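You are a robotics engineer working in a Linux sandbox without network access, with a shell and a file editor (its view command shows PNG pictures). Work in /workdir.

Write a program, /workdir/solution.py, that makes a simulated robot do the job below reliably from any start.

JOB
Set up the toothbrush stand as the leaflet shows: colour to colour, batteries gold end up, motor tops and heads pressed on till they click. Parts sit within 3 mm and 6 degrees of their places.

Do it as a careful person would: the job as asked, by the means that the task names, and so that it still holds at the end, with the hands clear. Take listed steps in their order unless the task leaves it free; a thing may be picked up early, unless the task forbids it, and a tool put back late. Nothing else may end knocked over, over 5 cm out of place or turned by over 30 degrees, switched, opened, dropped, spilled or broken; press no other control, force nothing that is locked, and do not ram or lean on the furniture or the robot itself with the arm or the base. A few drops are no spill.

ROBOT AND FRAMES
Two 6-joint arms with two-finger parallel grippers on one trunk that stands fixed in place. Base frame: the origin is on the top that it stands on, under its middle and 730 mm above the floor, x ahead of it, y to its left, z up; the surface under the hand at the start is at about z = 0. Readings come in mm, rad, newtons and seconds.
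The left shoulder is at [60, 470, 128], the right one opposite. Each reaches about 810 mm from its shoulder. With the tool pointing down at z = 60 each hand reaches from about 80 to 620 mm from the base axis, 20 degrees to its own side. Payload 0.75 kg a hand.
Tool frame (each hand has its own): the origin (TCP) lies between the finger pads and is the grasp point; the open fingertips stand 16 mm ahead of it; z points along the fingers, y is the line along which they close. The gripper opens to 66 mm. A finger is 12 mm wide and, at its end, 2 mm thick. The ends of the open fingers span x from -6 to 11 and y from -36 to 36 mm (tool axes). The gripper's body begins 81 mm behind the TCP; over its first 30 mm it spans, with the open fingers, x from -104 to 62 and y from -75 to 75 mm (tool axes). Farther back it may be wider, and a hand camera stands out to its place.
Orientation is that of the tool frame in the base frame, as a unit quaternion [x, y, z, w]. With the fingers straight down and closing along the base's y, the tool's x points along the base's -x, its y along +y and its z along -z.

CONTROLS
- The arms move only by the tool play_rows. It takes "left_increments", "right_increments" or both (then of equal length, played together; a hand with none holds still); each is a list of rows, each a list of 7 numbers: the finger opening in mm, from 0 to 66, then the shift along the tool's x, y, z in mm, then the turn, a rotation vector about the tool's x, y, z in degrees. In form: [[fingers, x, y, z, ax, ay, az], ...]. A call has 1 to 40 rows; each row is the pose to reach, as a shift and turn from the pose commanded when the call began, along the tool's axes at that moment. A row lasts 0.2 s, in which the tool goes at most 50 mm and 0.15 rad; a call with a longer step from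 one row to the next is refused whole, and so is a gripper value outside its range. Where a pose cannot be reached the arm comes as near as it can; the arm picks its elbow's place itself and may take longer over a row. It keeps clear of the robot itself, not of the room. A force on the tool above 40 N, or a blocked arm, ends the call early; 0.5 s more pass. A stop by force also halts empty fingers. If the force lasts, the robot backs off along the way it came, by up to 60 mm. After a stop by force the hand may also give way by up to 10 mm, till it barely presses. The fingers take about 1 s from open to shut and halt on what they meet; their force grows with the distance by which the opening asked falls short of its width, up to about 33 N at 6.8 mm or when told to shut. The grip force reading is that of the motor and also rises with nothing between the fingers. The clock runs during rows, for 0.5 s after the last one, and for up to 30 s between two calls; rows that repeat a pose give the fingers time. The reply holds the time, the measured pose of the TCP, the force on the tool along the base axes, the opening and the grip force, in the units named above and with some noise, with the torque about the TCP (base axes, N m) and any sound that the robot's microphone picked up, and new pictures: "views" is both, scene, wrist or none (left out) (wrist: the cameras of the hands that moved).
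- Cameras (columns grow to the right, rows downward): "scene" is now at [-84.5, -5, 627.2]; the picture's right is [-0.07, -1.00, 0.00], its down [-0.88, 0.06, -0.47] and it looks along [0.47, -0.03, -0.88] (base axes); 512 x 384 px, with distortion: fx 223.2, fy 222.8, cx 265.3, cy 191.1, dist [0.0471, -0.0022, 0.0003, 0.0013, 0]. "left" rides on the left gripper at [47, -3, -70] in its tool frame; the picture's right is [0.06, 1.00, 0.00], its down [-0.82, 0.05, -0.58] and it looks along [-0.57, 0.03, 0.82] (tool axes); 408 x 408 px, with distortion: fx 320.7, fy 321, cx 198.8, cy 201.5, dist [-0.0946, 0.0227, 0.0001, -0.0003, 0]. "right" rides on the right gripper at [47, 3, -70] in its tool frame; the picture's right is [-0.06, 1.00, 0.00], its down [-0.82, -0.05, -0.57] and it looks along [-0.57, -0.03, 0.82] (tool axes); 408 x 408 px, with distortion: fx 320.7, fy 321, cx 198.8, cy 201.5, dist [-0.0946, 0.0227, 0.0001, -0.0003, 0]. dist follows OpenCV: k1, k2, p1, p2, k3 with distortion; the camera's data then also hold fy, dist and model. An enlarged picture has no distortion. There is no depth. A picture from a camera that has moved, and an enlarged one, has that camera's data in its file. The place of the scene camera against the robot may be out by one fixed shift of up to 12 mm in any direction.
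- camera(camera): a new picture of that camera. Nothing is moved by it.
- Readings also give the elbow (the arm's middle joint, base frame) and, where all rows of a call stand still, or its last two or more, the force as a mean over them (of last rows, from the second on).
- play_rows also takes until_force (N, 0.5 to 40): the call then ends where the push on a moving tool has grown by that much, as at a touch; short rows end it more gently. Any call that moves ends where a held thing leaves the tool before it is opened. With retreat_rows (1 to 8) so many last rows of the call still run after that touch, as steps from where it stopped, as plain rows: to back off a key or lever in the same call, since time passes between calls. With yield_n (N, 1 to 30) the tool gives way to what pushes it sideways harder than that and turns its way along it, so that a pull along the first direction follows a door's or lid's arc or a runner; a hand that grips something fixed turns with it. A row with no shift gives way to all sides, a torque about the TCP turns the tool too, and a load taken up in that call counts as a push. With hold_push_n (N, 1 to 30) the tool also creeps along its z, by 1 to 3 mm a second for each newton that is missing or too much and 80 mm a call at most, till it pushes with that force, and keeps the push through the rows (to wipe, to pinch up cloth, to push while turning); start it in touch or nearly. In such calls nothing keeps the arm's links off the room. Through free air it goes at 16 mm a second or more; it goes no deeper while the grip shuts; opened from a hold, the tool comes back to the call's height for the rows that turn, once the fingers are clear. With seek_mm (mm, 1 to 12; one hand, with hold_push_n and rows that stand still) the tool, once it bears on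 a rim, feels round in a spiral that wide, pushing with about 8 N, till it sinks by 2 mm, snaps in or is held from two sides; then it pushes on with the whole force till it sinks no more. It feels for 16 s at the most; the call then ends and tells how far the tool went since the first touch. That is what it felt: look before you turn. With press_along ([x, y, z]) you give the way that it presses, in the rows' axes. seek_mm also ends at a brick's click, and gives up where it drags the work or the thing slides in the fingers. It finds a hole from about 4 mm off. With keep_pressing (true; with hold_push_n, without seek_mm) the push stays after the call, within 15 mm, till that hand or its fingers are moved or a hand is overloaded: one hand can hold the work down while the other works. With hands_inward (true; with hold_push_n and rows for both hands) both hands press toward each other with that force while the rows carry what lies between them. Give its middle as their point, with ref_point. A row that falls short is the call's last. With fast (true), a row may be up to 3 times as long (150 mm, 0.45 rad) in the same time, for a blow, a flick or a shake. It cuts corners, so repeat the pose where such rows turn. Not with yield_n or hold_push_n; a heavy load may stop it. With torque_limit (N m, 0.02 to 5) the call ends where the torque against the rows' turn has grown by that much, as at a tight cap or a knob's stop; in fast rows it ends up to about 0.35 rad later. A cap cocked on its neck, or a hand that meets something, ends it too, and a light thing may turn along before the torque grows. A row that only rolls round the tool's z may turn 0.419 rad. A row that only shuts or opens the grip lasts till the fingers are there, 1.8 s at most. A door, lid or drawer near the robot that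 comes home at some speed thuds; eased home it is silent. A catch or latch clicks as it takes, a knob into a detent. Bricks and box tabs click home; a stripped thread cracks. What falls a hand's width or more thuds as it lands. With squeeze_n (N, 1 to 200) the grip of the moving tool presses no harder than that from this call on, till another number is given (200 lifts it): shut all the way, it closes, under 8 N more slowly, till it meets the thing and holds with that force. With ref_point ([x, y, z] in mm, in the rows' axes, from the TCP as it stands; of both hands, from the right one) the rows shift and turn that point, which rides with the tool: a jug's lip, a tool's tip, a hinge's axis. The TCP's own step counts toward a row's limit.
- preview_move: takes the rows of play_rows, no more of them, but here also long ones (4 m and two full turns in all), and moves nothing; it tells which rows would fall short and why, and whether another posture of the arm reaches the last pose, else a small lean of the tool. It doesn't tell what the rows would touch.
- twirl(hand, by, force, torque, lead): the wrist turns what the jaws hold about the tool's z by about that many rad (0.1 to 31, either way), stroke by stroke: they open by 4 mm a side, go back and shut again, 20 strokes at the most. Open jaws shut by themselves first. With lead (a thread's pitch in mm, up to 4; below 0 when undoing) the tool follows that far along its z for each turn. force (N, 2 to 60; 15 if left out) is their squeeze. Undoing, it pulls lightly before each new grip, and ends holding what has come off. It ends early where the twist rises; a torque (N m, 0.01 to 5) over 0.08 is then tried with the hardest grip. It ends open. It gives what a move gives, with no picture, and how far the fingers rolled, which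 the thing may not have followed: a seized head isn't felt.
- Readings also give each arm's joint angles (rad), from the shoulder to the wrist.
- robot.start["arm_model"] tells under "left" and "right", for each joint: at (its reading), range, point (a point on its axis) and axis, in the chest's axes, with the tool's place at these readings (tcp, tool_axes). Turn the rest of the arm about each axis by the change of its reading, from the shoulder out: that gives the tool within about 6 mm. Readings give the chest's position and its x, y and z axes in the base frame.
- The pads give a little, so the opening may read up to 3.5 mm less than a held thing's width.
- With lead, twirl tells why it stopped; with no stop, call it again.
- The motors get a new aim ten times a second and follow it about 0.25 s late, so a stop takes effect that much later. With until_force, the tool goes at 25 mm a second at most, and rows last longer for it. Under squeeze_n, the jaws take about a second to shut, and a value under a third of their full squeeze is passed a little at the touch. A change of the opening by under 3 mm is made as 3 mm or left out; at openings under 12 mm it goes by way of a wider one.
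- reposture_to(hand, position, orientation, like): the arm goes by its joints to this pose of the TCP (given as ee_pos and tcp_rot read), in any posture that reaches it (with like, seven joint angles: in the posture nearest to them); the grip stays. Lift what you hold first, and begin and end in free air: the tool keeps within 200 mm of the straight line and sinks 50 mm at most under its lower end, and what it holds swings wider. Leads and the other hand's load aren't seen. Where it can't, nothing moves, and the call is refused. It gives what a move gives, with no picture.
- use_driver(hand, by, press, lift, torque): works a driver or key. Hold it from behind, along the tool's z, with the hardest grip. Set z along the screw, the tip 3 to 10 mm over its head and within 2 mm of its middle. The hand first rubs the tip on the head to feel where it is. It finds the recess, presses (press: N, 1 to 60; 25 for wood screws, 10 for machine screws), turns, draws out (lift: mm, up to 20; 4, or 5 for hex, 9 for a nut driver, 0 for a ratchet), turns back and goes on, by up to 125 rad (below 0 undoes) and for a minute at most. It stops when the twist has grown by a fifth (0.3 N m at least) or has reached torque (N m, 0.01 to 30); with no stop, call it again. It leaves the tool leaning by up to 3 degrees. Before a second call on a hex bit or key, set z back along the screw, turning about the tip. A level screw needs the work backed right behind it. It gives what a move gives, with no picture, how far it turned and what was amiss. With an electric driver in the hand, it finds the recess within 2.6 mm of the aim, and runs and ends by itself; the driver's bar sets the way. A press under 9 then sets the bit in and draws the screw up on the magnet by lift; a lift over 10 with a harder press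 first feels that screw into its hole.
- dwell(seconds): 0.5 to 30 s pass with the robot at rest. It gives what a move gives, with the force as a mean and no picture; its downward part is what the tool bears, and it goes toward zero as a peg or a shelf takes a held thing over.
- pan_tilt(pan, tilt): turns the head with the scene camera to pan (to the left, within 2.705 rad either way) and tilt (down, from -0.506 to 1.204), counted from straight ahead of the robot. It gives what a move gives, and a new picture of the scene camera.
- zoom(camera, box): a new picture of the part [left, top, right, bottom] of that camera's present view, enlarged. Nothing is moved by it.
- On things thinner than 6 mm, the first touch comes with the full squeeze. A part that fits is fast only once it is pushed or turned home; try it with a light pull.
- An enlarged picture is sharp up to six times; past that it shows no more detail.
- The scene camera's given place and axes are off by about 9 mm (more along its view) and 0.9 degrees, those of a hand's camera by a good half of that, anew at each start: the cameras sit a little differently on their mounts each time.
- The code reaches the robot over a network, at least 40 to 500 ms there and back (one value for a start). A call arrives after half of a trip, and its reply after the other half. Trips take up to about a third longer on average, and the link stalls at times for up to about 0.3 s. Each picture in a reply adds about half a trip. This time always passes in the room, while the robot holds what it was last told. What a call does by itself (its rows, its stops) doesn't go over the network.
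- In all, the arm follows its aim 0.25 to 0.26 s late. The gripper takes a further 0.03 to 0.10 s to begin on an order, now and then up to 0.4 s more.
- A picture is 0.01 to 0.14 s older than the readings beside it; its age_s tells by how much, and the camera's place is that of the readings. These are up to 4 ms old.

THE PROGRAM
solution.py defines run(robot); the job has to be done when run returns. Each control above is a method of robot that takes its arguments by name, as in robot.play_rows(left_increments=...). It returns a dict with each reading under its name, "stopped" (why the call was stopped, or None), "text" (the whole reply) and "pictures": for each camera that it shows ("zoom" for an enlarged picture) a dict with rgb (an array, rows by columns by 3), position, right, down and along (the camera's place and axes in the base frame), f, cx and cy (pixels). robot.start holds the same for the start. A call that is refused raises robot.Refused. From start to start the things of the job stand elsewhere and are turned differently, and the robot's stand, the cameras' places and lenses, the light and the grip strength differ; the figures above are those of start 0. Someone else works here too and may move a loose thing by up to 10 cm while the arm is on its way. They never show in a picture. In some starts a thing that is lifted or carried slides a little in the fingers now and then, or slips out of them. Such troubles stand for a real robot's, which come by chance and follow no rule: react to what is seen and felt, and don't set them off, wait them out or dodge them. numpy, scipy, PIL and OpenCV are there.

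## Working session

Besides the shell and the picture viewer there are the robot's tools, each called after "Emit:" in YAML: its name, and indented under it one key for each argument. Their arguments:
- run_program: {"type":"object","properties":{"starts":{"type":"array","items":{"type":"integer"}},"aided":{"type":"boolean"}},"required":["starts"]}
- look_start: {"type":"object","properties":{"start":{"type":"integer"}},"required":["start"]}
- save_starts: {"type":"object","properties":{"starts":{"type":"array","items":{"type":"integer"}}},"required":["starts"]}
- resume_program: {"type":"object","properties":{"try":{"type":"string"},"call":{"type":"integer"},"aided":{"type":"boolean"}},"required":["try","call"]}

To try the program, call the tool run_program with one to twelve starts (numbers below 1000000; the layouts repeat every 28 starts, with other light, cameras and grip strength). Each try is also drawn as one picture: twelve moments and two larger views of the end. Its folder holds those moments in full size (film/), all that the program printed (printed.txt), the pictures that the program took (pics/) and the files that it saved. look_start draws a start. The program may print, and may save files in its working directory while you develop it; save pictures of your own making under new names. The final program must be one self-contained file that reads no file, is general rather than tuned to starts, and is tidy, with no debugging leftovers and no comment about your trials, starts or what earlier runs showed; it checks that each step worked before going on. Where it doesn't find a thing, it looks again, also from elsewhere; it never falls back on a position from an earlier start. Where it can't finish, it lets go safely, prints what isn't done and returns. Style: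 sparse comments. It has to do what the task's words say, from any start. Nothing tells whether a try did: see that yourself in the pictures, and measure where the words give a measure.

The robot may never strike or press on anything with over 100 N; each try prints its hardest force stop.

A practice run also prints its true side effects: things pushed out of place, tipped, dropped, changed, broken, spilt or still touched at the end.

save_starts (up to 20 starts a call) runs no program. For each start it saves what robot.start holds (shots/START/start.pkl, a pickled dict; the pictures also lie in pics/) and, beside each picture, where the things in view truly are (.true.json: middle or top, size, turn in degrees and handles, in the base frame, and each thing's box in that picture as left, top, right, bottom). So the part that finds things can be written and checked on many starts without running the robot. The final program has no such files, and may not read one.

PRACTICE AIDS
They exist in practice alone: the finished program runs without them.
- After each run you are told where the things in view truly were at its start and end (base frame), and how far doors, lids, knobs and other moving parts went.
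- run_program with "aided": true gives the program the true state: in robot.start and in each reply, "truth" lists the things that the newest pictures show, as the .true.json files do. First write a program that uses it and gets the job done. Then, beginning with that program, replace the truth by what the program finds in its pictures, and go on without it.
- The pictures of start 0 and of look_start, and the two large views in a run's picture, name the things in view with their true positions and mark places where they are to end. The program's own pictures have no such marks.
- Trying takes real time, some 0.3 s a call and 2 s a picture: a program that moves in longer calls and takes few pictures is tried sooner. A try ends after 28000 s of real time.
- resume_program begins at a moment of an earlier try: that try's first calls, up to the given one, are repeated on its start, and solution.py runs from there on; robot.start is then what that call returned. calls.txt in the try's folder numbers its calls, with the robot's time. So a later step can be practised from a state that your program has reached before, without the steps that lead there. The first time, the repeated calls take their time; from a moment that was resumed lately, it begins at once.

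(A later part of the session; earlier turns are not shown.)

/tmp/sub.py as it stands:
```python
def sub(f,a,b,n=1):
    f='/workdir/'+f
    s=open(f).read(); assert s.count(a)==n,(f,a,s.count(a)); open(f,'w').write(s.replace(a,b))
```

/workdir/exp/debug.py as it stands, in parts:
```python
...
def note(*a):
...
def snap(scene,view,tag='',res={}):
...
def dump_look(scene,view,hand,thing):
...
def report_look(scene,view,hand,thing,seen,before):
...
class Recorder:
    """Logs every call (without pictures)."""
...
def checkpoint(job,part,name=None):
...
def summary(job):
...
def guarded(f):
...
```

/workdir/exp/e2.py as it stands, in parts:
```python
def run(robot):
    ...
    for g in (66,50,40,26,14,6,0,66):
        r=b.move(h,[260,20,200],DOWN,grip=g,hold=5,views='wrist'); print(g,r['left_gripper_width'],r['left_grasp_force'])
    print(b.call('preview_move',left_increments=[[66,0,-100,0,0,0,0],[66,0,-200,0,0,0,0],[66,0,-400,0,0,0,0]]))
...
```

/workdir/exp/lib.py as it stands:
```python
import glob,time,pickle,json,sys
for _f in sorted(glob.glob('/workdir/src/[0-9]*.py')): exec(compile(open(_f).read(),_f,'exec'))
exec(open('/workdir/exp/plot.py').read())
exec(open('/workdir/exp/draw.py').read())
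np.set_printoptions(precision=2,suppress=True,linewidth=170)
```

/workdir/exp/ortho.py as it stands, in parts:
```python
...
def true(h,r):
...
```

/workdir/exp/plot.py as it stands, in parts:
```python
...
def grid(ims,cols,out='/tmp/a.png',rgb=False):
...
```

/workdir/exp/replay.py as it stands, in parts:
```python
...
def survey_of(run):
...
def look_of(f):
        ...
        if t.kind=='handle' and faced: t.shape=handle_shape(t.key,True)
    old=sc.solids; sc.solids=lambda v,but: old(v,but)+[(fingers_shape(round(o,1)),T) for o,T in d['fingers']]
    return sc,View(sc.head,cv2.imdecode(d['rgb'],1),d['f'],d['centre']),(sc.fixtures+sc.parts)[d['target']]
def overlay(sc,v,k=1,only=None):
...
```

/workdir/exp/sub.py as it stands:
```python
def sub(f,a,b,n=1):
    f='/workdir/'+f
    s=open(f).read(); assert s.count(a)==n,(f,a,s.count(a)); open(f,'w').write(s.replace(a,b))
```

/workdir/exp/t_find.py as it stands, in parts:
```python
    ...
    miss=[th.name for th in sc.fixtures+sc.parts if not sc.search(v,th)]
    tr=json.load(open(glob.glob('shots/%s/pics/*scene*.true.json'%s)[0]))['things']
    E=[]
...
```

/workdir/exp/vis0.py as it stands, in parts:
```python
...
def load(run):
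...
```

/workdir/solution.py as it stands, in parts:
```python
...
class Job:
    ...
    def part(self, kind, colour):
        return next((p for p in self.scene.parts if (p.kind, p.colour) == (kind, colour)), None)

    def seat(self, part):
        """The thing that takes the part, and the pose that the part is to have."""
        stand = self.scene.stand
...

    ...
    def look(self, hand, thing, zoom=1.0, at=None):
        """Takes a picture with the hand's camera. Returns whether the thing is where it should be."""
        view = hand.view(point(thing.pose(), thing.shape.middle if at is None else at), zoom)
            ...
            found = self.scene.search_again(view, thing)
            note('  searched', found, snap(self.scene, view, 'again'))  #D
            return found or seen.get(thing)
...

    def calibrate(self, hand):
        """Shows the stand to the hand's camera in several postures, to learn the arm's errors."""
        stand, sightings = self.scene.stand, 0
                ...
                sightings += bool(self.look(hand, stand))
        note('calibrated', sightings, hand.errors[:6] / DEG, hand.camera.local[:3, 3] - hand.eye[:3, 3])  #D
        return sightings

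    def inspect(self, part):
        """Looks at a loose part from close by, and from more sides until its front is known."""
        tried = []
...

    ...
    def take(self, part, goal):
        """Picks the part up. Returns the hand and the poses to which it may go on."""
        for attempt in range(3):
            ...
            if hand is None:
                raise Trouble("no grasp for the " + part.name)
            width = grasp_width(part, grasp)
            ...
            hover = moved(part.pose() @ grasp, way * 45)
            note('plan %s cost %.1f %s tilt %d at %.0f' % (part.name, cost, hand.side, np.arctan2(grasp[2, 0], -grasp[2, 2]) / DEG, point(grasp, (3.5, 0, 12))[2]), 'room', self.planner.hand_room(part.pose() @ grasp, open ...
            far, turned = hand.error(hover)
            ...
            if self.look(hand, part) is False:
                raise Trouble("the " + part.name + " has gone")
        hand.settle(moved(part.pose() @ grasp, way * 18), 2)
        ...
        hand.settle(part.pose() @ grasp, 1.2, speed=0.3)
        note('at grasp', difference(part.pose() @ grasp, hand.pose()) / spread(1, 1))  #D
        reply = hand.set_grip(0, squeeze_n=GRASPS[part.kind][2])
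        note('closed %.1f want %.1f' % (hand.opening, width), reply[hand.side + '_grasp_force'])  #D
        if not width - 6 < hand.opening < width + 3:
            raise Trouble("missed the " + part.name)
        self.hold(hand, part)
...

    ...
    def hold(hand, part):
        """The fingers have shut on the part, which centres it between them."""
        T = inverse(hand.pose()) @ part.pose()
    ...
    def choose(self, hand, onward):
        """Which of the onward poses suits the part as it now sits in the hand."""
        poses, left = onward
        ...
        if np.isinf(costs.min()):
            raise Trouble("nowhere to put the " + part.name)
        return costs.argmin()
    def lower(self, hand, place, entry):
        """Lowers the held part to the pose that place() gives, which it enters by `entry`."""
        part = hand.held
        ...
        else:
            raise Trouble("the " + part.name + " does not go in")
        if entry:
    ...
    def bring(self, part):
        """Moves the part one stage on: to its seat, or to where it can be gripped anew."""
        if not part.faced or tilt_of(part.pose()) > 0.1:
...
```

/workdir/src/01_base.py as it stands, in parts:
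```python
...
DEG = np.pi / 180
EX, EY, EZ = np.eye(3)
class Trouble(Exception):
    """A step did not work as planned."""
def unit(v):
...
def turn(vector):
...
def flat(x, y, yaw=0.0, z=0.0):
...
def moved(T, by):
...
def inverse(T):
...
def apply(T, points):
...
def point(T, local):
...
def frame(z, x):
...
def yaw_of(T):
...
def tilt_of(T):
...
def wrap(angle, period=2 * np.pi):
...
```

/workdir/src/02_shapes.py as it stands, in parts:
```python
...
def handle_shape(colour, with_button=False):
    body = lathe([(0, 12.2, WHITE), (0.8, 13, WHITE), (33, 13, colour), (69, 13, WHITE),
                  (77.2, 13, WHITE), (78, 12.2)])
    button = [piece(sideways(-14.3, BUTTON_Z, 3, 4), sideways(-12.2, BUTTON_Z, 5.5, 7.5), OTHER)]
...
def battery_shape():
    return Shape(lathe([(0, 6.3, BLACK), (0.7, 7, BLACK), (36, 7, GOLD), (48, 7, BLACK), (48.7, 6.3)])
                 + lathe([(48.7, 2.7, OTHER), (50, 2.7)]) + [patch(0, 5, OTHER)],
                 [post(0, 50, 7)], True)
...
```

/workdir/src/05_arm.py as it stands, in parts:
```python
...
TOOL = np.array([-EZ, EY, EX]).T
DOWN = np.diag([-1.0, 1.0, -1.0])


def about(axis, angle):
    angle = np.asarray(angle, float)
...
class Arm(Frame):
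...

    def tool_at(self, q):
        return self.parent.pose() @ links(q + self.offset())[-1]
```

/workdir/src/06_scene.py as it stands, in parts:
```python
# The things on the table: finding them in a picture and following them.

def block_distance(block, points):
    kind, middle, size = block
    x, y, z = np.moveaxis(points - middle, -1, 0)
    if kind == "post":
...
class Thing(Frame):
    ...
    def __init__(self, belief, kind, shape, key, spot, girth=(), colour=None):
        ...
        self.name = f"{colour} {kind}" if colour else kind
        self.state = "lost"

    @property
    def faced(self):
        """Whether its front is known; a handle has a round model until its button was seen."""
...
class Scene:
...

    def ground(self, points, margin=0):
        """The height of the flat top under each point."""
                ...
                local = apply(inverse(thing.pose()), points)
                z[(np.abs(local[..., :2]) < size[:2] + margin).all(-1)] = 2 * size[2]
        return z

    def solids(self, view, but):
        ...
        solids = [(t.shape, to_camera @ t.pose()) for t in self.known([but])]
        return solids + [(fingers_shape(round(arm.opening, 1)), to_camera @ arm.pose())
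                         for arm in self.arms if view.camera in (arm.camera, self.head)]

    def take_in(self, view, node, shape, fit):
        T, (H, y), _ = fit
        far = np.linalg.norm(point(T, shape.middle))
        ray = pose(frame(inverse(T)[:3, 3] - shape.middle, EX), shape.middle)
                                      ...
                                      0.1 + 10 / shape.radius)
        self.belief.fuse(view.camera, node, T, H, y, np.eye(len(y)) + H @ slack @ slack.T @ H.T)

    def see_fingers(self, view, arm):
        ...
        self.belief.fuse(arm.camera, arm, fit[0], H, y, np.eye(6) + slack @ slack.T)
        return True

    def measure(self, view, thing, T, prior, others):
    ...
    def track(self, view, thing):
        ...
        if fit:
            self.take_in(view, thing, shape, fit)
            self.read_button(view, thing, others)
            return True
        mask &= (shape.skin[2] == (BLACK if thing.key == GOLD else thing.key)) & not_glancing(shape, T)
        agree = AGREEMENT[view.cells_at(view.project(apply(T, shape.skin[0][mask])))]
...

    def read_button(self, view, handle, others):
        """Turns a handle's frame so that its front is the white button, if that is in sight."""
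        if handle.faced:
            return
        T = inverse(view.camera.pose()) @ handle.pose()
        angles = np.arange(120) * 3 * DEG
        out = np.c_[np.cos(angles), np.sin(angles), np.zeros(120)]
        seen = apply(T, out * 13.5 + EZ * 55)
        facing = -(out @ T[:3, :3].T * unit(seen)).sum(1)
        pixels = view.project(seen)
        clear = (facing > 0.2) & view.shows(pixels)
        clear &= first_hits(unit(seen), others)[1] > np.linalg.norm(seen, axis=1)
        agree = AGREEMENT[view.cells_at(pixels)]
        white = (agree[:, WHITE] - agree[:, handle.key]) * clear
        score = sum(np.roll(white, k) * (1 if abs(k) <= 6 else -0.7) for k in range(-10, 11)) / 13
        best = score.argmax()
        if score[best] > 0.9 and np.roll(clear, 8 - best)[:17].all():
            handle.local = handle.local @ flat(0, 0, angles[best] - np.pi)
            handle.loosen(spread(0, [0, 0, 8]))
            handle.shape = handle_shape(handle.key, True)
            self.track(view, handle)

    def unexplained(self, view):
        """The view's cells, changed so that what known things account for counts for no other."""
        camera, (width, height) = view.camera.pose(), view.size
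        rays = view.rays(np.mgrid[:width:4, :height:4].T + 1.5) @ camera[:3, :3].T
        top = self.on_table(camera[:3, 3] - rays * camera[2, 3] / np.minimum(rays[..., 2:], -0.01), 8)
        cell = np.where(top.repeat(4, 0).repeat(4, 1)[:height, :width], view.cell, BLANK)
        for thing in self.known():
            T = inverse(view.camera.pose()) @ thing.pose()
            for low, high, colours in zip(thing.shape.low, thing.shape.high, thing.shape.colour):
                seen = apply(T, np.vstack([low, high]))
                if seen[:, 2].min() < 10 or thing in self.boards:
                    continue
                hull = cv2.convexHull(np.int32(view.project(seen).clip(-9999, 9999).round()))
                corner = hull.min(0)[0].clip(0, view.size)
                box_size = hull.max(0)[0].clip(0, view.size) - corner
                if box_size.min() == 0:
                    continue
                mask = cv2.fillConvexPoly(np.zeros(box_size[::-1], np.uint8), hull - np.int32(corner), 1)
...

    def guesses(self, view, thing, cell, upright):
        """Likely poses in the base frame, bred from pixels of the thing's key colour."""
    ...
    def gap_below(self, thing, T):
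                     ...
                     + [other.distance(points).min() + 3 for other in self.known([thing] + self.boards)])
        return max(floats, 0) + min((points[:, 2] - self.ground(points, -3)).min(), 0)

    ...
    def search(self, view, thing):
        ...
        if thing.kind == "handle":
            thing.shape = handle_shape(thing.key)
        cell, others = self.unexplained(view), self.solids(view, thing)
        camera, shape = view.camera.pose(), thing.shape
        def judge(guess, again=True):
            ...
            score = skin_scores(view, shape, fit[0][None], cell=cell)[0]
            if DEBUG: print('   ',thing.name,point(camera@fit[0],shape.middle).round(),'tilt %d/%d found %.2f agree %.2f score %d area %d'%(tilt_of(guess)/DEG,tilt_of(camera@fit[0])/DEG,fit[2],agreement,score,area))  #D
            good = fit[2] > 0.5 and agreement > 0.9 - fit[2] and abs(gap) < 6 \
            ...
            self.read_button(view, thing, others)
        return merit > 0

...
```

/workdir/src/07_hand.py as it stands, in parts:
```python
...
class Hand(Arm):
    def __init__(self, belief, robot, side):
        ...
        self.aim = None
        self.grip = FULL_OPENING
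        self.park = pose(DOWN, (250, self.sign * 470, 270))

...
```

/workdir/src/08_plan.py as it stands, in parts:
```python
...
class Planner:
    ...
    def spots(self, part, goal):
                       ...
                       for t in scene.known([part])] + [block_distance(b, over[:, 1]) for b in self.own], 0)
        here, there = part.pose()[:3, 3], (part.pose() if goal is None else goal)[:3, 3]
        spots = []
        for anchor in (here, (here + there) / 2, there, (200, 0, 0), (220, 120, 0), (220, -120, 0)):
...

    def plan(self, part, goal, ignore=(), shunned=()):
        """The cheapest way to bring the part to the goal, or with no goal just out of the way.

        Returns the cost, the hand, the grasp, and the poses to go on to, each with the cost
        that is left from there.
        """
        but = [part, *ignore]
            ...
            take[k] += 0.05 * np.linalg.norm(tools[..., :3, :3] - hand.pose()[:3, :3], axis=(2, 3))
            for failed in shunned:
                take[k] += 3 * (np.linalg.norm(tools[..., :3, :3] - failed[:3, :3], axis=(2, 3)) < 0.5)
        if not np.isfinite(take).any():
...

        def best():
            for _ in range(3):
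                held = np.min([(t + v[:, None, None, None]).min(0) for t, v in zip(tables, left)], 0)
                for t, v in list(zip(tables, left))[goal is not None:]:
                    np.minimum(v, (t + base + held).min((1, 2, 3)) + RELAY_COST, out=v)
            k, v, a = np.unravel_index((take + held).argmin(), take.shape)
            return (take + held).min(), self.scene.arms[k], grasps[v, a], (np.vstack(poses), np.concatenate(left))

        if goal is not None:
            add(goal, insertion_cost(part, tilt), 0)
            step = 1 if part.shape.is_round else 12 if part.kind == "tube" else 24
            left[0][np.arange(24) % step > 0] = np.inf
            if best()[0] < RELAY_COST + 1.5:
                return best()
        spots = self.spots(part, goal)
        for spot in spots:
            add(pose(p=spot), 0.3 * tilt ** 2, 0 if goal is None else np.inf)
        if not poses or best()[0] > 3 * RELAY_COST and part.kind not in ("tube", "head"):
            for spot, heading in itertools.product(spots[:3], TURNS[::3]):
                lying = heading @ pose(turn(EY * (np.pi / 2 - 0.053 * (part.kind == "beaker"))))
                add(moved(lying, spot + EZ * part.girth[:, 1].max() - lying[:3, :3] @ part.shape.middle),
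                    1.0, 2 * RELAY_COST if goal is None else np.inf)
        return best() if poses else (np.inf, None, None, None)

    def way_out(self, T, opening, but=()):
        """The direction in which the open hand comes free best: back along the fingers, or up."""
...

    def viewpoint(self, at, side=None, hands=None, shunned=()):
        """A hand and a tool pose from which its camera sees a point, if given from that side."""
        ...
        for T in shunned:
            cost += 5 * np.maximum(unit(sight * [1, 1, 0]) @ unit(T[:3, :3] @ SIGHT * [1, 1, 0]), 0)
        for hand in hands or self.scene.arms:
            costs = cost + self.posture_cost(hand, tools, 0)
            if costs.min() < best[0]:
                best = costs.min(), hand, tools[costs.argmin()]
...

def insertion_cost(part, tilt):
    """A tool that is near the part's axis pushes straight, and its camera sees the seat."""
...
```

```bash
cd /workdir && python3 - <<'E'
exec(open('exp/sub.py').read())
sub('src/02_shapes.py','''[(0, 12.2, WHITE), (0.8, 13, WHITE), (33, 13, colour), (69, 13, WHITE),
                  (77.2, 13, WHITE), (78, 12.2)]''','''[(0, 12.3, WHITE), (0.8, 13.1, WHITE), (33, 13.2, colour), (69.3, 13.2, WHITE),
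                  (77.3, 13, WHITE), (78, 12.3)]''')
sub('src/02_shapes.py','''[(0, 6.3, BLACK), (0.7, 7, BLACK), (36, 7, GOLD), (48, 7, BLACK), (48.7, 6.3)])
                 + lathe([(48.7, 2.7, OTHER), (50, 2.7)])''','''[(0, 6.4, BLACK), (0.6, 7, BLACK), (36, 7.1, GOLD), (48.3, 7.2, BLACK), (49, 6.5)])
                 + lathe([(49, 2.7, OTHER), (50.3, 2.7)])''')
s=open('src/06_scene.py').read()
a=s.index('    def read_button'); b=s.index('    def unexplained')
s=s[:a]+'''    def read_button(self, view, handle, others):
        """Measures where round a handle its white button is, or notes where it is not."""
        T = inverse(view.camera.pose()) @ handle.pose()
        rows = np.array([-3, -1.5, 0, 1.5, 3, -13])
        seen = apply(T, CIRCLE * 13.5 + EZ * (BUTTON_Z + rows[:, None, None]))
        pixels, eye = view.project(seen), inverse(T)[:3, 3] - EZ * BUTTON_Z
        facing = unit(eye - CIRCLE * 13.5)
        clear = view.shows(pixels) & ((facing * CIRCLE).sum(1) > 0.1) \\
            & ((unit(facing * [1, 1, 0]) * CIRCLE).sum(1) > 0.3)
        clear[clear] = first_hits(unit(seen[clear]), others)[1] > np.linalg.norm(seen[clear], axis=1)
        clear &= first_hits(unit(seen[2]), [(handle.shape, T)])[2] != WHITE
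        agree = AGREEMENT[view.cells_at(pixels)]
        white = (agree[..., WHITE] - agree[..., handle.key]) / 2
        white = (white[:-1] - (white[-1] * clear[-1] + 0.5).clip(0)) * clear[:-1]
        apart = np.abs(wrap(np.arange(360)[:, None] - np.arange(360), 360))
        inside = apart < 20 * np.sqrt(1 - (rows[:-1, None, None] / 6) ** 2)
        score = np.einsum("rab,rb->a", inside, white) / inside[:, 0].sum()
        best = score.argmax()
        size = view.f / np.linalg.norm(eye) * np.hypot(*unit(eye)[:2])
        if size < 0.5:
            return
        handle.unseen &= score > -0.3
        if score[best] < 0.3 or handle.faced and apart[180, best] > 25:
            return
        top = score > 0.85 * score[best]
        angle = best + np.average(wrap(np.arange(360) - best, 360)[top], weights=score[top] - 0.85 * score[best])
        whole = clear[2, apart[best] < 26].all()
        sigma = (1 + 1 / size + 6 * (1 - unit(eye[:2]) @ CIRCLE[best, :2]) + 5 * (not whole)) * DEG
        measured = T @ flat(0, 0, angle * DEG - np.pi)
        if not handle.faced:
            handle.local = handle.local @ inverse(T) @ measured
            handle.loosen(spread(0, [0, 0, 20]))
            handle.shape = handle_shape(handle.key, True)
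        elif abs(angle - 180) * DEG > 3 * np.sqrt(sigma ** 2 + self.belief.doubt(view.camera, handle)[5, 5]):
            handle.loosen(spread(0, [0, 0, 10]))
        if DEBUG: print('button', handle.name, 'yaw %.1f sigma %.1f score %.2f off %d' % (yaw_of(view.camera.pose() @ measured) / DEG - 90, sigma / DEG, score[best], wrap(best - np.arctan2(eye[1], eye[0]) / DEG, 360)))  #D
        self.belief.fuse(view.camera, handle, measured, np.eye(6)[5:] / sigma, np.zeros(1), np.eye(1))

'''+s[b:]
s=s.replace('''            self.read_button(view, thing, others)
            return True
''','''            return True
''').replace('''            self.read_button(view, thing, others)
        return merit''','''        return merit''').replace('self.take_in(view, thing, shape, fit)','self.take_in(view, thing, fit, others)')
s=s.replace('''    def take_in(self, view, node, shape, fit):
        T, (H, y), _ = fit
''','''    def take_in(self, view, thing, fit, others):
        shape, (T, (H, y), _) = thing.shape, fit
''').replace('''        self.belief.fuse(view.camera, node, T, H, y, np.eye(len(y)) + H @ slack @ slack.T @ H.T)
''','''        self.belief.fuse(view.camera, thing, T, H, y, np.eye(len(y)) + H @ slack @ slack.T @ H.T)
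        if thing.kind == "handle":
            self.read_button(view, thing, others)
''')
s=s.replace('''        self.state = "lost"

    @property''','''        self.state = "lost"
        self.unseen = np.ones(360, bool)

    @property''').replace('''            thing.shape = handle_shape(thing.key)
''','''            thing.shape, thing.unseen = handle_shape(thing.key), np.ones(360, bool)
''').replace('''# The things on the table: finding them in a picture and following them.
''','''# The things on the table: finding them in a picture and following them.

CIRCLE = about(EZ, np.arange(360) * DEG)[..., 0]

''')
s=s.replace('''                z[(np.abs(local[..., :2]) < size[:2] + margin).all(-1)] = 2 * size[2]
''','''                inside = (size[:2] + margin - np.abs(local[..., :2])).min(-1)
                z = np.maximum(z, np.minimum(inside * slope, 2 * size[2]))
''').replace('def ground(self, points, margin=0):','def ground(self, points, margin=0, slope=1e9):').replace('self.ground(points, -3)).min()','self.ground(points, -3, 1)).min()')
open('src/06_scene.py','w').write(s)
E
cat > /tmp/t.py <<'E'
exec(open('/workdir/exp/replay.py').read())
DEBUG=1
for n in list(range(2,12))+list(range(26,70)):
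    f='runs/013_start0/l%03d.pkl'%n
    if not glob.glob(f): continue
    sc,v,t=look_of(f)
    for h in sc.known():
        if h.kind=='handle' and h.state=='loose':
            print(n,end=' '); sc.track(v,h)
E
python3 /tmp/t.py | grep button | sed 's/^.* \([0-9]*\) button/\1/' | sort -k2,2 -s | awk '{printf "%s%s:%s s%s q%s o%s", ($2!=p?"\n"$2" ":" | "),$1,$5,$7,$9,$11; p=$2}'; echo; python3 exp/t_find.py 012:0 009:3 009:8
```

```text
blue 26:-123.2 s2.4 q0.97 o24 | 52:-121.0 s9.4 q0.80 o-54 | 58:-120.5 s10.2 q0.36 o-66 | 69:-96.9 s10.6 q0.35 o69
button 26:yaw ssigma qscore ooff | 27:yaw ssigma qscore ooff | 30:yaw ssigma qscore ooff
green 5:67.4 s11.4 q0.53 o66 | 6:67.6 s9.8 q0.89 o50 | 50:66.5 s9.1 q0.77 o-53 | 51:66.8 s8.8 q0.78 o-54 | 54:66.4 s1.8 q0.86 o4
red 26:-183.7 s8.8 q0.88 o-48 | 30:-180.7 s8.3 q0.87 o42 | 31:-181.2 s7.8 q0.96 o42
yellow 34:-148.4 s8.4 q0.87 o-41 | 35:-148.2 s8.1 q0.88 o-42 | 36:-147.1 s7.9 q0.69 o-40 | 37:-145.5 s8.1 q0.32 o-40 | 41:-146.6 s2.6 q0.81 o6 | 42:-147.8 s1.7 q0.88 o0 | 43:-147.6 s1.5 q0.88 o-1 | 47:-89.6 s2.5 q0.78 o3
0 12s missing ['yellow top'] battery 1,1,-3 t-3 | red top 3,-2,-3 t1 | green top 71,-25,2 t-3
3 12s missing ['yellow top', 'green top'] green handle -5,-2,5 t4 | red top 3,-2,-5 t-4 | green head 105,-19,28 t-90 | board -22,-2,-10 t-90
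8 11s missing [] red top -3,2,6 t-6 | yellow top -27,19,10 t-15
```

```bash
cd /workdir && python3 - <<'E'
exec(open('exp/sub.py').read())
sub('src/06_scene.py','''        whole = clear[2, apart[best] < 26].all()
        sigma = (1 + 1 / size + 6 * (1 - unit(eye[:2]) @ CIRCLE[best, :2]) + 5 * (not whole)) * DEG
''','''        sigma = (2.7 + 0.7 / size - 2 * unit(eye[:2]) @ CIRCLE[best, :2]) / score[best] * DEG
''')
sub('src/06_scene.py',"score %d area %d'%(tilt_of(guess)/DEG,tilt_of(camera@fit[0])/DEG,fit[2],agreement,score,area))","score %d area %d gap %.1f'%(tilt_of(guess)/DEG,tilt_of(camera@fit[0])/DEG,fit[2],agreement,score,area,gap),again)")
E
cat > /tmp/t.py <<'E'
exec(open('/workdir/exp/replay.py').read())
ims=[]
for run,names in (('012_start0',['yellow top']),('009_start3',['yellow top','green top']),('009_start8',['yellow top'])):
    sc,v=survey_of('runs/'+run); sc.find_table(v)
    tr=json.load(open(glob.glob('shots/%s/pics/*scene*.true.json'%run[9:])[0]))['things']
    for th in sc.fixtures+sc.parts[:10]:
        DEBUG=th.name in names
        sc.search(v,th)
    im=overlay(sc,v,2)
    for n in names:
        x=[x for x in tr if x['name']==n.replace(' ',' motor ')][0]; print(run,n,x.get('centre'),x.get('tilt'),sc.stand.pose()[:3,3])
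        u=(v.project(point(inverse(v.camera.pose()),x['centre']))*2).astype(int); ims.append(im[u[1]-150:u[1]+150,u[0]-170:u[0]+170])
grid(ims,4,rgb=True)
E
python3 /tmp/t.py
```

```text
    yellow top [ 318. -148.   30.] tilt 0/0 found 0.23 agree -0.21 score -25 area 2246 gap 0.0 True
    yellow top [ 332. -155.    1.] tilt 88/88 found 0.97 agree 0.98 score 2514 area 2596 gap -12.7 False
    yellow top [ 332. -155.    1.] tilt 87/88 found 0.96 agree 0.97 score 2512 area 2582 gap -12.9 False
    yellow top [ 332. -155.    1.] tilt 88/88 found 0.96 agree 0.95 score 2513 area 2604 gap -13.0 False
    yellow top [ 332. -155.    1.] tilt 88/88 found 0.95 agree 0.96 score 2517 area 2585 gap -12.6 False
    yellow top [ 291. -149.   27.] tilt 150/135 found 0.13 agree -1.00 score 14 area 2715 gap 4.1 False
    yellow top [ 332. -155.    1.] tilt 88/88 found 0.95 agree 0.92 score 2466 area 2601 gap -12.3 False
012_start0 yellow top [330.0, -143.0, 13.0] 90 [271.91 -27.83   0.43]
    yellow top [ 736. -514.   29.] tilt 0/0 found 0.21 agree 0.20 score 231 area 1882 gap -0.4 True
    yellow top [ 736. -427.   29.] tilt 0/0 found 0.22 agree 0.08 score 175 area 1418 gap -0.6 True
    yellow top [ 735. -505.   30.] tilt 0/0 found 0.21 agree 0.15 score 192 area 1782 gap 0.1 True
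    yellow top [ 153. -225.    8.] tilt 85/85 found 0.94 agree 0.97 score 4089 area 4163 gap -6.8 False
    yellow top [ 152. -225.    8.] tilt 86/85 found 0.94 agree 0.98 score 4097 area 4168 gap -6.7 False
    yellow top [ 152. -225.    8.] tilt 85/85 found 0.94 agree 0.98 score 4132 area 4166 gap -6.6 False
    yellow top [ 152. -225.    8.] tilt 86/85 found 0.94 agree 0.98 score 4038 area 4155 gap -6.3 False
    yellow top [ 142. -224.   32.] tilt 179/123 found 0.33 agree 0.89 score 2903 area 4336 gap 14.5 True
    yellow top [ 724. -539.   15.] tilt 82/95 found 0.19 agree 0.11 score 547 area 2208 gap 2.7 True
    green top [ 355. -273.   13.] tilt 87/86 found 0.90 agree 0.99 score 2861 area 2877 gap -9.1 False
    green top [ 355. -273.   13.] tilt 86/86 found 0.92 agree 0.95 score 2839 area 2906 gap -9.4 False
    green top [ 355. -273.   13.] tilt 87/86 found 0.90 agree 0.99 score 2838 area 2863 gap -9.0 False
    green top [ 355. -273.   13.] tilt 86/86 found 0.90 agree 0.97 score 2818 area 2881 gap -9.5 False
    green top [ 321. -268.   43.] tilt 179/179 found 0.38 agree 0.44 score 862 area 2524 gap 5.7 True
009_start3 yellow top [154.0, -223.0, 13.0] 90 [324.33 -19.64   0.48]
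009_start3 green top [352.0, -268.0, 21.0] 90 [324.33 -19.64   0.48]
    yellow top [306. -35.  28.] tilt 3/4 found 0.66 agree -0.17 score 728 area 2225 gap -2.4 False
    yellow top [322. -38.  -0.] tilt 89/89 found 1.00 agree 0.98 score 2278 area 2339 gap -13.5 False
    yellow top [322. -38.  -1.] tilt 89/89 found 1.00 agree 0.96 score 2253 area 2332 gap -13.8 False
    yellow top [322. -38.  -0.] tilt 89/89 found 0.99 agree 0.98 score 2270 area 2336 gap -13.6 False
    yellow top [288. -18.  22.] tilt 89/76 found 0.64 agree 0.81 score 1336 area 2892 gap 0.0 True
009_start8 yellow top [320.0, -44.0, 13.0] 91 [271.78  88.07   0.38]
```

View /tmp/a.png

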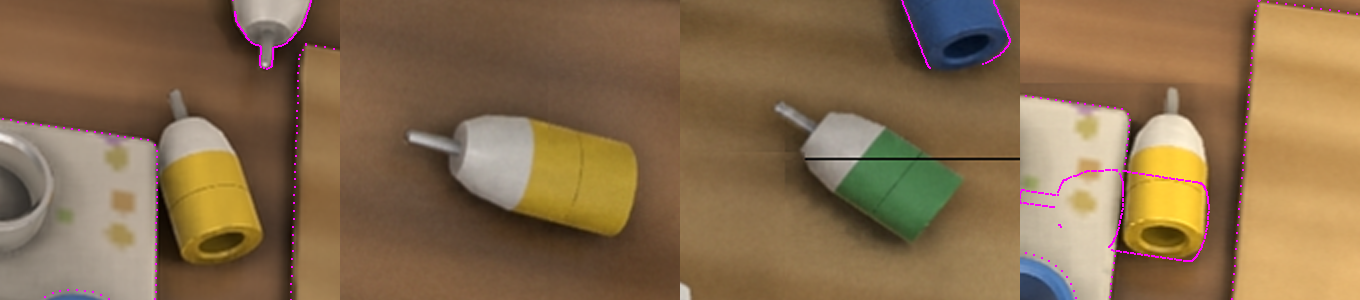

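```bash
cd /workdir && python3 - <<'E'
exec(open('exp/sub.py').read())
sub('src/06_scene.py','abs(gap) < 6 \\','abs(gap) < 5 + camera[2, 3] / 50 \\')
# arm occluders
sub('src/05_arm.py','''def about(axis''','''LIMBS = {  # rough solids, by the frame of links() that they ride on
    1: Shape([piece(ring(0, 60), ring(UPPER + 40, 60), OTHER)]),
    2: Shape([piece(sideways(-40, 0, 50), sideways(FORE + 30, 0, 50), OTHER)]),
    6: Shape([piece(square(-137, -109, 20, -27, 27), square(-90, -109, 20, -27, 27), OTHER),
              piece(square(-105, -38, 32, -77, 77), square(-72, -38, 32, -77, 77), OTHER),
              piece(square(-110, 20, 66, -18, 18), square(-66, 20, 66, -18, 18), OTHER),
              piece(ring(-HAND, 48), ring(-100, 48), OTHER)])}


def about(axis''')
sub('src/05_arm.py','''DOWN = np.diag([-1.0, 1.0, -1.0])


LIMBS''','''DOWN = np.diag([-1.0, 1.0, -1.0])
LIMBS''')
sub('src/05_arm.py','''    def tool_at(self, q):
        return self.parent.pose() @ links(q + self.offset())[-1]''','''    def solids(self, camera):
        """What there may be of this arm in a camera's view, with poses in the camera."""
        frames = inverse(camera.pose()) @ self.parent.pose() @ links(self.q + self.offset())
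        limbs = [] if camera is self.camera else [(shape, frames[k]) for k, shape in LIMBS.items()]
        return limbs + [(fingers_shape(round(self.opening, 1)), frames[6])]''')
sub('src/06_scene.py','''        return solids + [(fingers_shape(round(arm.opening, 1)), to_camera @ arm.pose())
                         for arm in self.arms if view.camera in (arm.camera, self.head)]''','''        return solids + [solid for arm in self.arms for solid in arm.solids(view.camera)]''')
s=open('src/06_scene.py').read()
a=s.index('        for thing in self.known():\n            T = inverse(view.camera'); b=s.index('    def guesses')
s=s[:a]+'''        fixed = [thing.shape for thing in self.fixtures]
        for shape, T in self.solids(view, None):
            for low, high, colours in zip(shape.low, shape.high, shape.colour):
                seen = apply(T, np.vstack([low, high]))
                if seen[:, 2].min() < 10 or shape in fixed[2:]:
                    continue
                hull = cv2.convexHull(np.int32(view.project(seen).clip(-9999, 9999).round()))
                corner, end = (v[0].clip(0, view.size) for v in (hull.min(0), hull.max(0)))
                if (end <= corner).any():
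                    continue
                mask = np.zeros((end - corner)[::-1], np.uint8)
                cv2.fillConvexPoly(mask, hull - np.int32(corner), 1)
                at = tuple((np.argwhere(mask) + corner[::-1]).T)
                own = view.cell[at]
                hidden = (AGREEMENT[own, colours[0]] > -0.5) & (cell[at] != BLANK)
                if shape not in fixed or colours[0] not in (WHITE, OTHER):
                    cell[at] = np.where(hidden, BLANK, cell[at])
                elif shape is not self.stand.shape:
                    cell[at] = np.where(hidden, own + BLANK + 1, cell[at])
        return cell

'''+s[b:]
open('src/06_scene.py','w').write(s)
sub('src/06_scene.py','''                elif shape is not self.stand.shape:
''','''                else:
''')
sub('src/06_scene.py','''        self.unseen = np.ones(360, bool)

''','''        self.unseen = np.ones(360, bool)
        self.failures, self.shunned = 0, []

''')
# planner: aside option, camera facing the button
sub('src/08_plan.py','''    def plan(self, part, goal, ignore=(), shunned=()):
        """The cheapest way to bring the part to the goal, or with no goal just out of the way.

        Returns the cost, the hand, the grasp, and the poses to go on to, each with the cost
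        that is left from there.
        """''','''    def plan(self, part, goal, aside=False, ignore=()):
        """The cheapest way to bring the part to the goal; with `aside`, via some free place.

        Returns the cost, the hand, the grasp, and the poses to go on to, each with the cost
        that is left from there. The first of these poses are the goal's TURNS.
        """''')
sub('src/08_plan.py','for failed in shunned:\n                take','for failed in part.shunned:\n                take')
s=open('src/08_plan.py').read()
a=s.index('        def best():'); b=s.index('    def way_out')
s=s[:a]+'''        def best():
            for _ in range(3):
                held = np.array([(t + v[:, None, None, None]).min(0) for t, v in zip(tables, left)])
                for t, v in list(zip(tables, left))[1:]:
                    np.minimum(v, (t + base + held.min(0)).min((1, 2, 3)) + RELAY_COST, out=v)
            total = take + held[int(aside):].min(0, initial=np.inf)
            k, v, a = np.unravel_index(total.argmin(), take.shape)
            rest = np.concatenate([left[0] + (np.inf if aside else 0)] + left[1:])
            return total.min(), self.scene.arms[k], grasps[v, a], (np.vstack(poses), rest)

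        add(goal, insertion_cost(part, grasps), 0)
        step = 12 if part.kind == "tube" else 1 if part.kind in ("beaker", "battery", "top") else 24
        left[0][np.arange(24) % step > 0] = np.inf
        if best()[0] < RELAY_COST + 1.5:
            return best()
        spots, unknown = self.spots(part, goal), 4 * RELAY_COST if aside else np.inf
        for spot in spots:
            add(pose(p=spot), 0.3 * tilt ** 2, unknown)
        if best()[0] > 3 * RELAY_COST + aside * RELAY_COST:
            for spot, heading in itertools.product(spots[:3], TURNS[::3]):
                add(lying(part, heading, spot), 1.0, unknown + RELAY_COST)
        return best()

'''+s[b:]
s=s.replace('''        here, there = part.pose()[:3, 3], (part.pose() if goal is None else goal)[:3, 3]
''','''        here, there = part.pose()[:3, 3], goal[:3, 3]
''')
a=s.index('def insertion_cost')
s=s[:a]+'''def lying(part, heading, spot):
    """The pose of a part that lies on its side at a spot."""
    T = heading @ pose(turn(EY * (np.pi / 2 - 0.053 * (part.kind == "beaker"))))
    return moved(T, spot + EZ * np.interp(part.shape.middle[2], *part.girth.T)
                 - T[:3, :3] @ part.shape.middle)


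def insertion_cost(part, grasps):
    """A tool that is near the part's axis pushes straight, and its camera sees the seat."""
    tilt = np.arctan2(grasps[..., 2, 0], -grasps[..., 2, 2])
    cost = (tilt / (30 * DEG)) ** 2 * (2.5 if part.kind in ("top", "head") else 0.8)
    if part.kind == "handle":
        cost += 0.6 * (1 + unit(point(grasps, EYE)[..., :2])[..., 0])
    return cost + 3 * np.maximum(tilt, 0)
'''
open('src/08_plan.py','w').write(s)
E
cat > src/09_job.py <<'E'
# The job.

STEPS = (("beaker", "tube"), ("handle",), ("battery",), ("top",), ("head",))
SEAT_Z = {"battery": 42.0, "top": 78.0, "head": 45.0}
ENTRY = {"beaker": 8.0, "tube": 16.0, "handle": 28.0, "battery": 36.0, "top": 14.5, "head": 14.0}
TABLE = np.array([[120, -480, 0], [120, 620, 0], [580, -480, 60], [580, 640, 60]])
MAX_FAILURES = 3


class Job:
    def __init__(self, robot):
        self.belief = Belief()
        self.hands = [Hand(self.belief, robot, side) for side in ("left", "right")]
        for hand in self.hands:
            hand.pair = self.hands
            hand.drive(hand.line(hand.park))
        self.head = Head(self.belief, robot)
        self.scene = Scene(self.belief, self.head, self.hands)
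        self.planner = Planner(self.scene)
        self.busy = None

    def part(self, kind, colour):
        return next((p for p in self.scene.parts if (p.kind, p.colour) == (kind, colour)), None)

    def seat(self, part):
        """The thing that takes the part, and the pose that the part is to have."""
        stand = self.scene.stand
        if part.kind in SEAT_Z:
            base = self.part("top" if part.kind == "head" else "handle", part.colour or "red")
            at = EZ * SEAT_Z[part.kind]
            T = base.pose() if base.state == "set" else self.seat(base)[1]
        else:
            base, T, spots = stand, stand.pose(), {"beaker": BEAKER_AT, "tube": TUBE_AT}
            at = (*(spots.get(part.kind) or (SOCKET_X, ROW[part.colour])), FLOOR_Z)
        return base, pose(frame(T[:3, 2], stand.pose()[:3, 0]), point(T, at))

    # Looking

    def survey(self, f=1100):
        """Checks with the scene camera that all is still in place, and seeks what is not."""
        scene, view = self.scene, self.head.view(TABLE, f)
        if scene.top is None:
            scene.find_table(view)
        seen = scene.observe(view)
        for thing in scene.parts:
            if seen.get(thing) is False and thing.state == "loose":
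                thing.state = "lost"
                note('LOST', thing.name)  #D
        for thing in scene.fixtures + scene.parts:
            if thing.state == "lost":
                scene.search(view, thing)
        note('survey', snap(scene, view, '', seen), 'missing', [t.name for t in scene.fixtures + scene.parts if t.state == 'lost'])  #D

    def look(self, hand, thing, zoom=1.0, at=None):
        """Takes a picture with the hand's camera. Returns whether the thing is where it should be."""
        view = hand.view(point(thing.pose(), thing.shape.middle if at is None else at), zoom)
        before = dump_look(self.scene, view, hand, thing)  #D
        if not hand.held and zoom == 1:
            self.scene.see_fingers(view, hand)
        seen = self.scene.observe(view)
        report_look(self.scene, view, hand, thing, seen, before)  #D
        if not seen.get(thing) and thing.state in ("loose", "lost") and thing in self.scene.parts:
            found = self.scene.search_again(view, thing)
            note('  searched', found, snap(self.scene, view, 'again'))  #D
            return found or seen.get(thing)
        return seen.get(thing)

    def calibrate(self, hand):
        """Shows the stand to the hand's camera in several postures, to learn the arm's errors."""
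        stand, sightings = self.scene.stand, 0
        middle = point(stand.pose(), (-10, 0, 20))
        heading = np.arctan2(*(middle - hand.mount[:3, 3])[1::-1])
        for roll, lean, far in ((0, 0, 310), (70, 15, 270), (-70, 15, 270), (0, -15, 290)):
            R = turn(EZ * heading) @ turn(EY * -lean * DEG) @ turn(EZ * roll * DEG) @ DOWN
            T = pose(R, middle - R @ (EYE + far * SIGHT))
            if np.isfinite(self.planner.posture_cost(hand, T, 0)) and self.planner.hand_room(T, FULL_OPENING) > 18:
                self.travel(hand, T, FULL_OPENING)
                sightings += bool(self.look(hand, stand))
        note('calibrated', sightings, hand.errors[:6] / DEG, hand.camera.local[:3, 3] - hand.eye[:3, 3])  #D
        return sightings

    def inspect(self, part):
        """Looks at a loose part from close by, and from more sides until its front is known."""
        tried = []
        for _ in range(4):
            side = None
            if not part.faced and not part.unseen.all():
                side = unit(part.pose()[:3, :3] @ CIRCLE[part.unseen].sum(0))
            hand, T = self.planner.viewpoint(point(part.pose(), part.spot), side, self.busy, tried)
            if hand is None or side is not None and side[2] < -0.5:
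                return
            self.travel(hand, T, FULL_OPENING)
            tried.append(T)
            seen = self.look(hand, part)
            if seen is False:
                part.state = "lost"
                raise Trouble("the " + part.name + " has gone")
            if seen and part.faced:
                return

    # Moving

    def park(self):
        if self.busy:
            self.travel(self.busy, self.busy.park, FULL_OPENING)
        self.busy = None

    def travel(self, hand, T, opening):
        if self.busy is not hand:
            self.park()
        self.busy = hand
        path = self.planner.route(hand, T, max(opening, hand.opening))
        hand.drive(path, 0.8 if hand.held else 1, None if hand.held else opening)

    def take(self, part, aside):
        """Picks the part up. Returns the hand and the poses to which it may go on."""
        for _ in range(3):
            cost, hand, grasp, onward = self.planner.plan(part, self.seat(part)[1], aside or not part.faced)
            if np.isinf(cost):
                raise Trouble("no grasp for the " + part.name)
            width = grasp_width(part, grasp)
            opening = opening_for(width)
            way = self.planner.way_out(part.pose() @ grasp, opening)
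            hover = moved(part.pose() @ grasp, way * 45)
            note('plan %s cost %.1f %s tilt %d at %.0f' % (part.name, cost, hand.side, np.arctan2(grasp[2, 0], -grasp[2, 2]) / DEG, point(grasp, (3.5, 0, 12))[2]), 'room %.1f' % self.planner.hand_room(part.pose() @ grasp, opening, [part]))  #D
            far, turned = hand.error(hover)
            if far < 10 and turned < 0.1 and abs(hand.grip - opening) < 3:
                break
            self.travel(hand, hover, opening)
            self.confirm(hand, part, 1)
        for far, within in ((18, 2.5), (0, 1.5)):
            hand.settle(moved(part.pose() @ grasp, way * far), within, speed=0.3)
            self.confirm(hand, part, 1.4)
            if hand.error(moved(part.pose() @ grasp, way * far))[0] > 8:
                raise Trouble("the " + part.name + " has moved")
        hand.settle(part.pose() @ grasp, 1.5, speed=0.3)
        note('at grasp', difference(part.pose() @ grasp, hand.pose()) / spread(1, 1))  #D
        part.shunned.append(hand.pose())
        reply = hand.set_grip(0, squeeze_n=GRASPS[part.kind][2])
        note('closed %.1f want %.1f' % (hand.opening, width), reply[hand.side + '_grasp_force'])  #D
        if not width - 5 < hand.opening < width + 2.5:
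            hand.set_grip(opening)
            raise Trouble("missed the " + part.name)
        self.hold(hand, part)
        hand.drive(hand.line(moved(hand.pose(), EZ * 40)), 0.4)
        self.look(hand, part, 1.3)
        return hand, onward

    def confirm(self, hand, part, zoom):
        if self.look(hand, part, zoom) is False:
            part.state = "lost"
            raise Trouble("the " + part.name + " has gone")

    @staticmethod
    def hold(hand, part):
        """The fingers have shut on the part, which centres it between them."""
        T = inverse(hand.pose()) @ part.pose()
        height = point(inverse(T), (3.5, 0, 10))[2]
        pinch = pose(frame(T[:3, 2] * [1, 0, 1], np.cross(EY, T[:3, 2])), point(T, EZ * height) * [1, 0, 1])
        R = frame(pinch[:3, 2], T[:3, 0])
        part.put(hand, pose(R, pinch[:3, 3] - R[:, 2] * height))
        part.loosen(spread([1.5, 0.4, 1.5], [1, 3, 0 if part.shape.is_round else 3]),
                    inverse(part.local) @ pinch)
        part.state, hand.held, hand.width = "held", part, hand.opening

    def choose(self, hand, onward):
        """Which of the onward poses suits the part as it now sits in the hand."""
        poses, left = onward
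        part = hand.held
        tools = poses @ inverse(part.local)
        opening = opening_for(hand.opening + 1)
        costs = self.planner.tool_costs(tools, opening, [part], left)[self.hands.index(hand)] + left
        costs += 0.05 * np.linalg.norm(tools[:, :3, :3] - hand.pose()[:3, :3], axis=(1, 2))
        costs[:len(TURNS)] += insertion_cost(part, inverse(part.local))
        if np.isinf(costs.min()):
            raise Trouble("nowhere to put the " + part.name)
        return costs.argmin()

    def lower(self, hand, place, entry):
        """Lowers the held part to the pose that place() gives, which it enters by `entry`."""
        part = hand.held

        def tool(height):
            return place() @ pose(p=EZ * height) @ inverse(part.local)

        def off():
            return difference(place(), part.pose())

        self.travel(hand, tool(entry + 25), hand.opening)
        self.look(hand, part)
        for attempt in range(4):
            for _ in range(4):
                hand.drive(hand.line(tool(entry + 6)), 0.3)
                self.look(hand, part, 1.5, np.zeros(3))
                note(' hover', off() / spread(1, 1))  #D
                if np.hypot(*off()[:2]) < 2 and np.hypot(*off()[3:5]) < 1.2 * DEG:
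                    break
            hand.drive(hand.line(tool(entry - 8 if entry else -2)), 0.15, free=False)
            note(' entered', off() / spread(1, 1), hand.force)  #D
            if off()[2] < entry - 3 or not entry:
                break
        else:
            raise Trouble("the " + part.name + " does not go in")
        if entry:
            hand.drive(hand.line(tool(-3)), 0.2, free=False)
            note(' down', off() / spread(1, 1), hand.force)  #D

    def release(self, hand, base):
        part, opening = hand.held, opening_for(hand.opening + 1)
        hand.set_grip(opening)
        part.hang_on(base)
        part.loosen(spread(0.7, [1.5, 1.5, 0 if part.shape.is_round else 1.5]))
        part.state, hand.held = "set" if base else "loose", None
        way = self.planner.way_out(hand.pose(), opening)
        hand.drive(hand.line(moved(hand.pose(), way * 45)), 0.4)
        self.look(hand, part)

    def bring(self, part, aside=False):
        """Moves the part one stage on: to its seat, or to where it can be gripped anew."""
        if not part.faced or tilt_of(part.pose()) > 0.1:
            self.inspect(part)
        hand, onward = self.take(part, aside)
        k = self.choose(hand, onward)
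        note('goes to', k // 24, onward[0][k][:3, 3], 'left %.1f' % onward[1][k])  #D
        if k < len(TURNS):
            self.lower(hand, lambda: self.seat(part)[1] @ TURNS[k], ENTRY[part.kind])
            if part.kind in ("top", "head"):
                self.press(hand)
            self.release(hand, self.seat(part)[0])
            note('SET', part.name, difference(self.seat(part)[1], part.pose()) / spread(1, 1))  #D
        else:
            self.lower(hand, lambda: onward[0][k], 0)
            self.release(hand, None)
        part.shunned.pop()

    def press(self, hand):
        pass

    def recover(self):
        """After a trouble: gets the hand empty and free, and takes stock."""
        hand = self.busy
        if hand and hand.held:
            raise ValueError("held")
        if hand:
            hand.drive(hand.line(moved(hand.pose(), EZ * 40)), 0.4)
        self.park()
        self.survey()

    def next_part(self, kinds):
        parts = [p for p in self.scene.parts if p.kind in kinds and p.state == "loose"
                 and p.failures < MAX_FAILURES]
        filled = [p.colour for p in self.scene.parts if p.kind == "battery" and p.state == "set"]
        for part in parts:
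            if part.kind == "battery":
                part.colour = next(colour for colour in COLOURS if colour not in filled)
        return min(parts, key=lambda p: self.planner.plan(p, self.seat(p)[1])[0], default=None)

    def work(self, steps=STEPS):
        for kinds in steps:
            while part := self.next_part(kinds):
                checkpoint(self, part)  #D
                try:
                    self.bring(part)
                except Trouble as trouble:
                    note('TROUBLE', trouble)  #D
                    part.failures += 1
                    self.recover()


def run(robot):
    job = Job(robot)
    job.survey()
    for hand in job.hands:
        job.calibrate(hand)
    job.work()
    job.park()
E
python3 - <<'E'
exec(open('exp/sub.py').read())
sub('src/09_job.py','part.colour or "red")','part.colour or "red")')
sub('src/09_job.py','''        return next((p for p in self.scene.parts if (p.kind, p.colour) == (kind, colour)), None)''','''        return next(p for p in self.scene.parts if (p.kind, p.colour) == (kind, colour))''')
sub('src/08_plan.py','def viewpoint(self, at, side=None, hands=None, shunned=()):','def viewpoint(self, at, side=None, busy=None, shunned=()):')
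sub('src/08_plan.py','''        for hand in hands or self.scene.arms:
            costs = cost + self.posture_cost(hand, tools, 0)
''','''        for hand in self.scene.arms:
            costs = cost + self.posture_cost(hand, tools, 0) + 0.2 * (hand is not busy)
''')
sub('src/08_plan.py','cost += 5 * np.maximum(unit(sight * [1, 1, 0]) @ unit(T[:3, :3] @ SIGHT * [1, 1, 0]), 0)','cost += 5 * np.maximum(unit(sight * [1, 1, 0]) @ unit(T[:3, :3] @ SIGHT * [1, 1, 0]) - 0.5, 0)')
sub('src/07_hand.py','self.grip = FULL_OPENING\n','self.grip = self.width = FULL_OPENING\n')
sub('exp/replay.py','''    old=sc.solids; sc.solids=lambda v,but: old(v,but)+[(fingers_shape(round(o,1)),T) for o,T in d['fingers']]''','''    old=sc.solids; sc.solids=lambda v,but: old(v,but)+[(fingers_shape(round(o,1)),T) for o,T in d['fingers']]''')
E
cat > exp/e7.py <<'E'
KP=np.array([43,265,227,10,37,10])*1000.
def press(self,hand):
    part=hand.held
    off=lambda: difference(self.seat(part)[1],part.pose())/spread(1,1)
    checkpoint(self,part); self.look(hand,part,1.5,np.zeros(3)); note('before press',off())
    q0=hand.q.copy(); p=point(inverse(hand.parent.pose())@part.pose(),np.zeros(3)); tw=twists(hand.q+hand.offset())
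    tau=-(tw[2]+np.cross(tw[3:].T,p)[:,2]); note('tau/N',tau)
    for F in (6,12,18,24,30):
        r=hand.drive([q0],.3,push=tau*F/KP,free=False); note('F',F,off(),hand.force,'dq',(hand.q-q0)/DEG,[l for l in r['text'].split('\n') if not l.startswith(('left','right','t:','chest','head'))])
        if 'click' in r['text']: break
    self.look(hand,part,1.5,np.zeros(3)); note('after press',off())
Job.press=press
def run(robot):
    def f():
        job=Job(Recorder(robot)); job.survey(); [job.calibrate(h) for h in job.hands]; job.work(STEPS[:4]); job.park(); checkpoint(job,job.scene.stand); summary(job)
    guarded(f)
E
python3 exp/t_find.py 012:0 009:3 009:8; python3 build.py debug e7
```

```text
0 10s missing [] yellow top 4,-2,-8 t-2
3 11s missing [] green handle -5,-2,5 t4 | red top 3,-2,-5 t-4 | green top 3,-2,-4 t-3
8 10s missing [] red top -4,2,6 t-6 | yellow top 5,-1,-9 t-2
```

Emit:
run_program:
  starts: [0]

```text
start 0: the program ran to its end; ended at 124 s after 59 calls; force stops 0; side effects: none; picture: runs/014_start0/film.png
truly, at the start (base frame, mm): red brush handle middle [258.0, 306.0, 47.0], turned 178.0 degrees; black brush battery middle [202.0, 382.0, 7.0], turned -1.0 degrees; yellow brush handle middle [331.0, 290.0, 47.0], turned -147.0 degrees; black brush battery middle [275.0, 260.0, 33.0], turned -32.0 degrees; green brush handle middle [213.0, 186.0, 47.0], turned 67.0 degrees; black brush battery middle [325.0, 330.0, 33.0], turned 66.0 degrees; blue brush handle middle [292.0, 205.0, 47.0], turned -122.0 degrees; black brush battery middle [249.0, 123.0, 25.0], turned 148.0 degrees; orange rinse beaker middle [355.0, 210.0, 46.0], turned -90.0 degrees; teal toothpaste tube middle [291.0, -271.0, 63.0], turned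 25.0 degrees; red motor top middle [404.0, -286.0, 13.0], turned -48.0 degrees; red brush head middle [199.0, -362.0, 41.0], turned -93.0 degrees; yellow motor top middle [330.0, -143.0, 13.0], turned 106.0 degrees; yellow brush head middle [201.0, -308.0, 41.0], turned -93.0 degrees; green motor top middle [402.0, -168.0, 13.0], turned 104.0 degrees; green brush head middle [204.0, -254.0, 41.0], turned -93.0 degrees
truly, at the end (base frame, mm): red brush handle middle [258.0, 306.0, 47.0], turned 178.0 degrees; black brush battery middle [202.0, 382.0, 7.0], turned -1.0 degrees; yellow brush handle middle [331.0, 290.0, 47.0], turned -147.0 degrees; black brush battery middle [275.0, 260.0, 33.0], turned -32.0 degrees; green brush handle middle [213.0, 186.0, 47.0], turned 67.0 degrees; black brush battery middle [325.0, 330.0, 33.0], turned 66.0 degrees; blue brush handle middle [292.0, 205.0, 47.0], turned -122.0 degrees; black brush battery middle [249.0, 123.0, 25.0], turned 148.0 degrees; orange rinse beaker middle [303.0, 34.0, 54.0], turned -94.0 degrees; teal toothpaste tube middle [293.0, -270.0, 63.0], turned 21.0 degrees; red motor top middle [404.0, -286.0, 13.0], turned -48.0 degrees; red brush head middle [199.0, -362.0, 41.0], turned -93.0 degrees; yellow motor top middle [330.0, -143.0, 13.0], turned 106.0 degrees; yellow brush head middle [201.0, -308.0, 41.0], turned -93.0 degrees; green motor top middle [402.0, -168.0, 13.0], turned 104.0 degrees; green brush head middle [204.0, -254.0, 41.0], turned -93.0 degrees
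EXC
```

```bash
cd /workdir && grep -v ' v[0-9]* True' runs/014_start0/dbg.txt | awk '/===== .* top/{f=1} f||/SET|TROUB|False|None|File|LOST/' | cut -c1-330 | head -110
```

```text
49 SET beaker [   0.8   -0.2   -2.9   -1.7    0.6 -180. ]
59 TROUBLE stopped in row 6 (right hand): the held thing left the tool; the commanded pose is now the measured one
59 Traceback (most recent call last): | File "solution.py", line 2013, in guarded | try: f() | File "solution.py", line 2032, in f | job=Job(Recorder(robot)); job.survey(); [job.calibrate(h) for h in job.hands]; job.work(STEPS[:4]); job.park(); checkpoint(job,job.scene.stand); summary(job) | File "solution.py", line 1942, in wor
```

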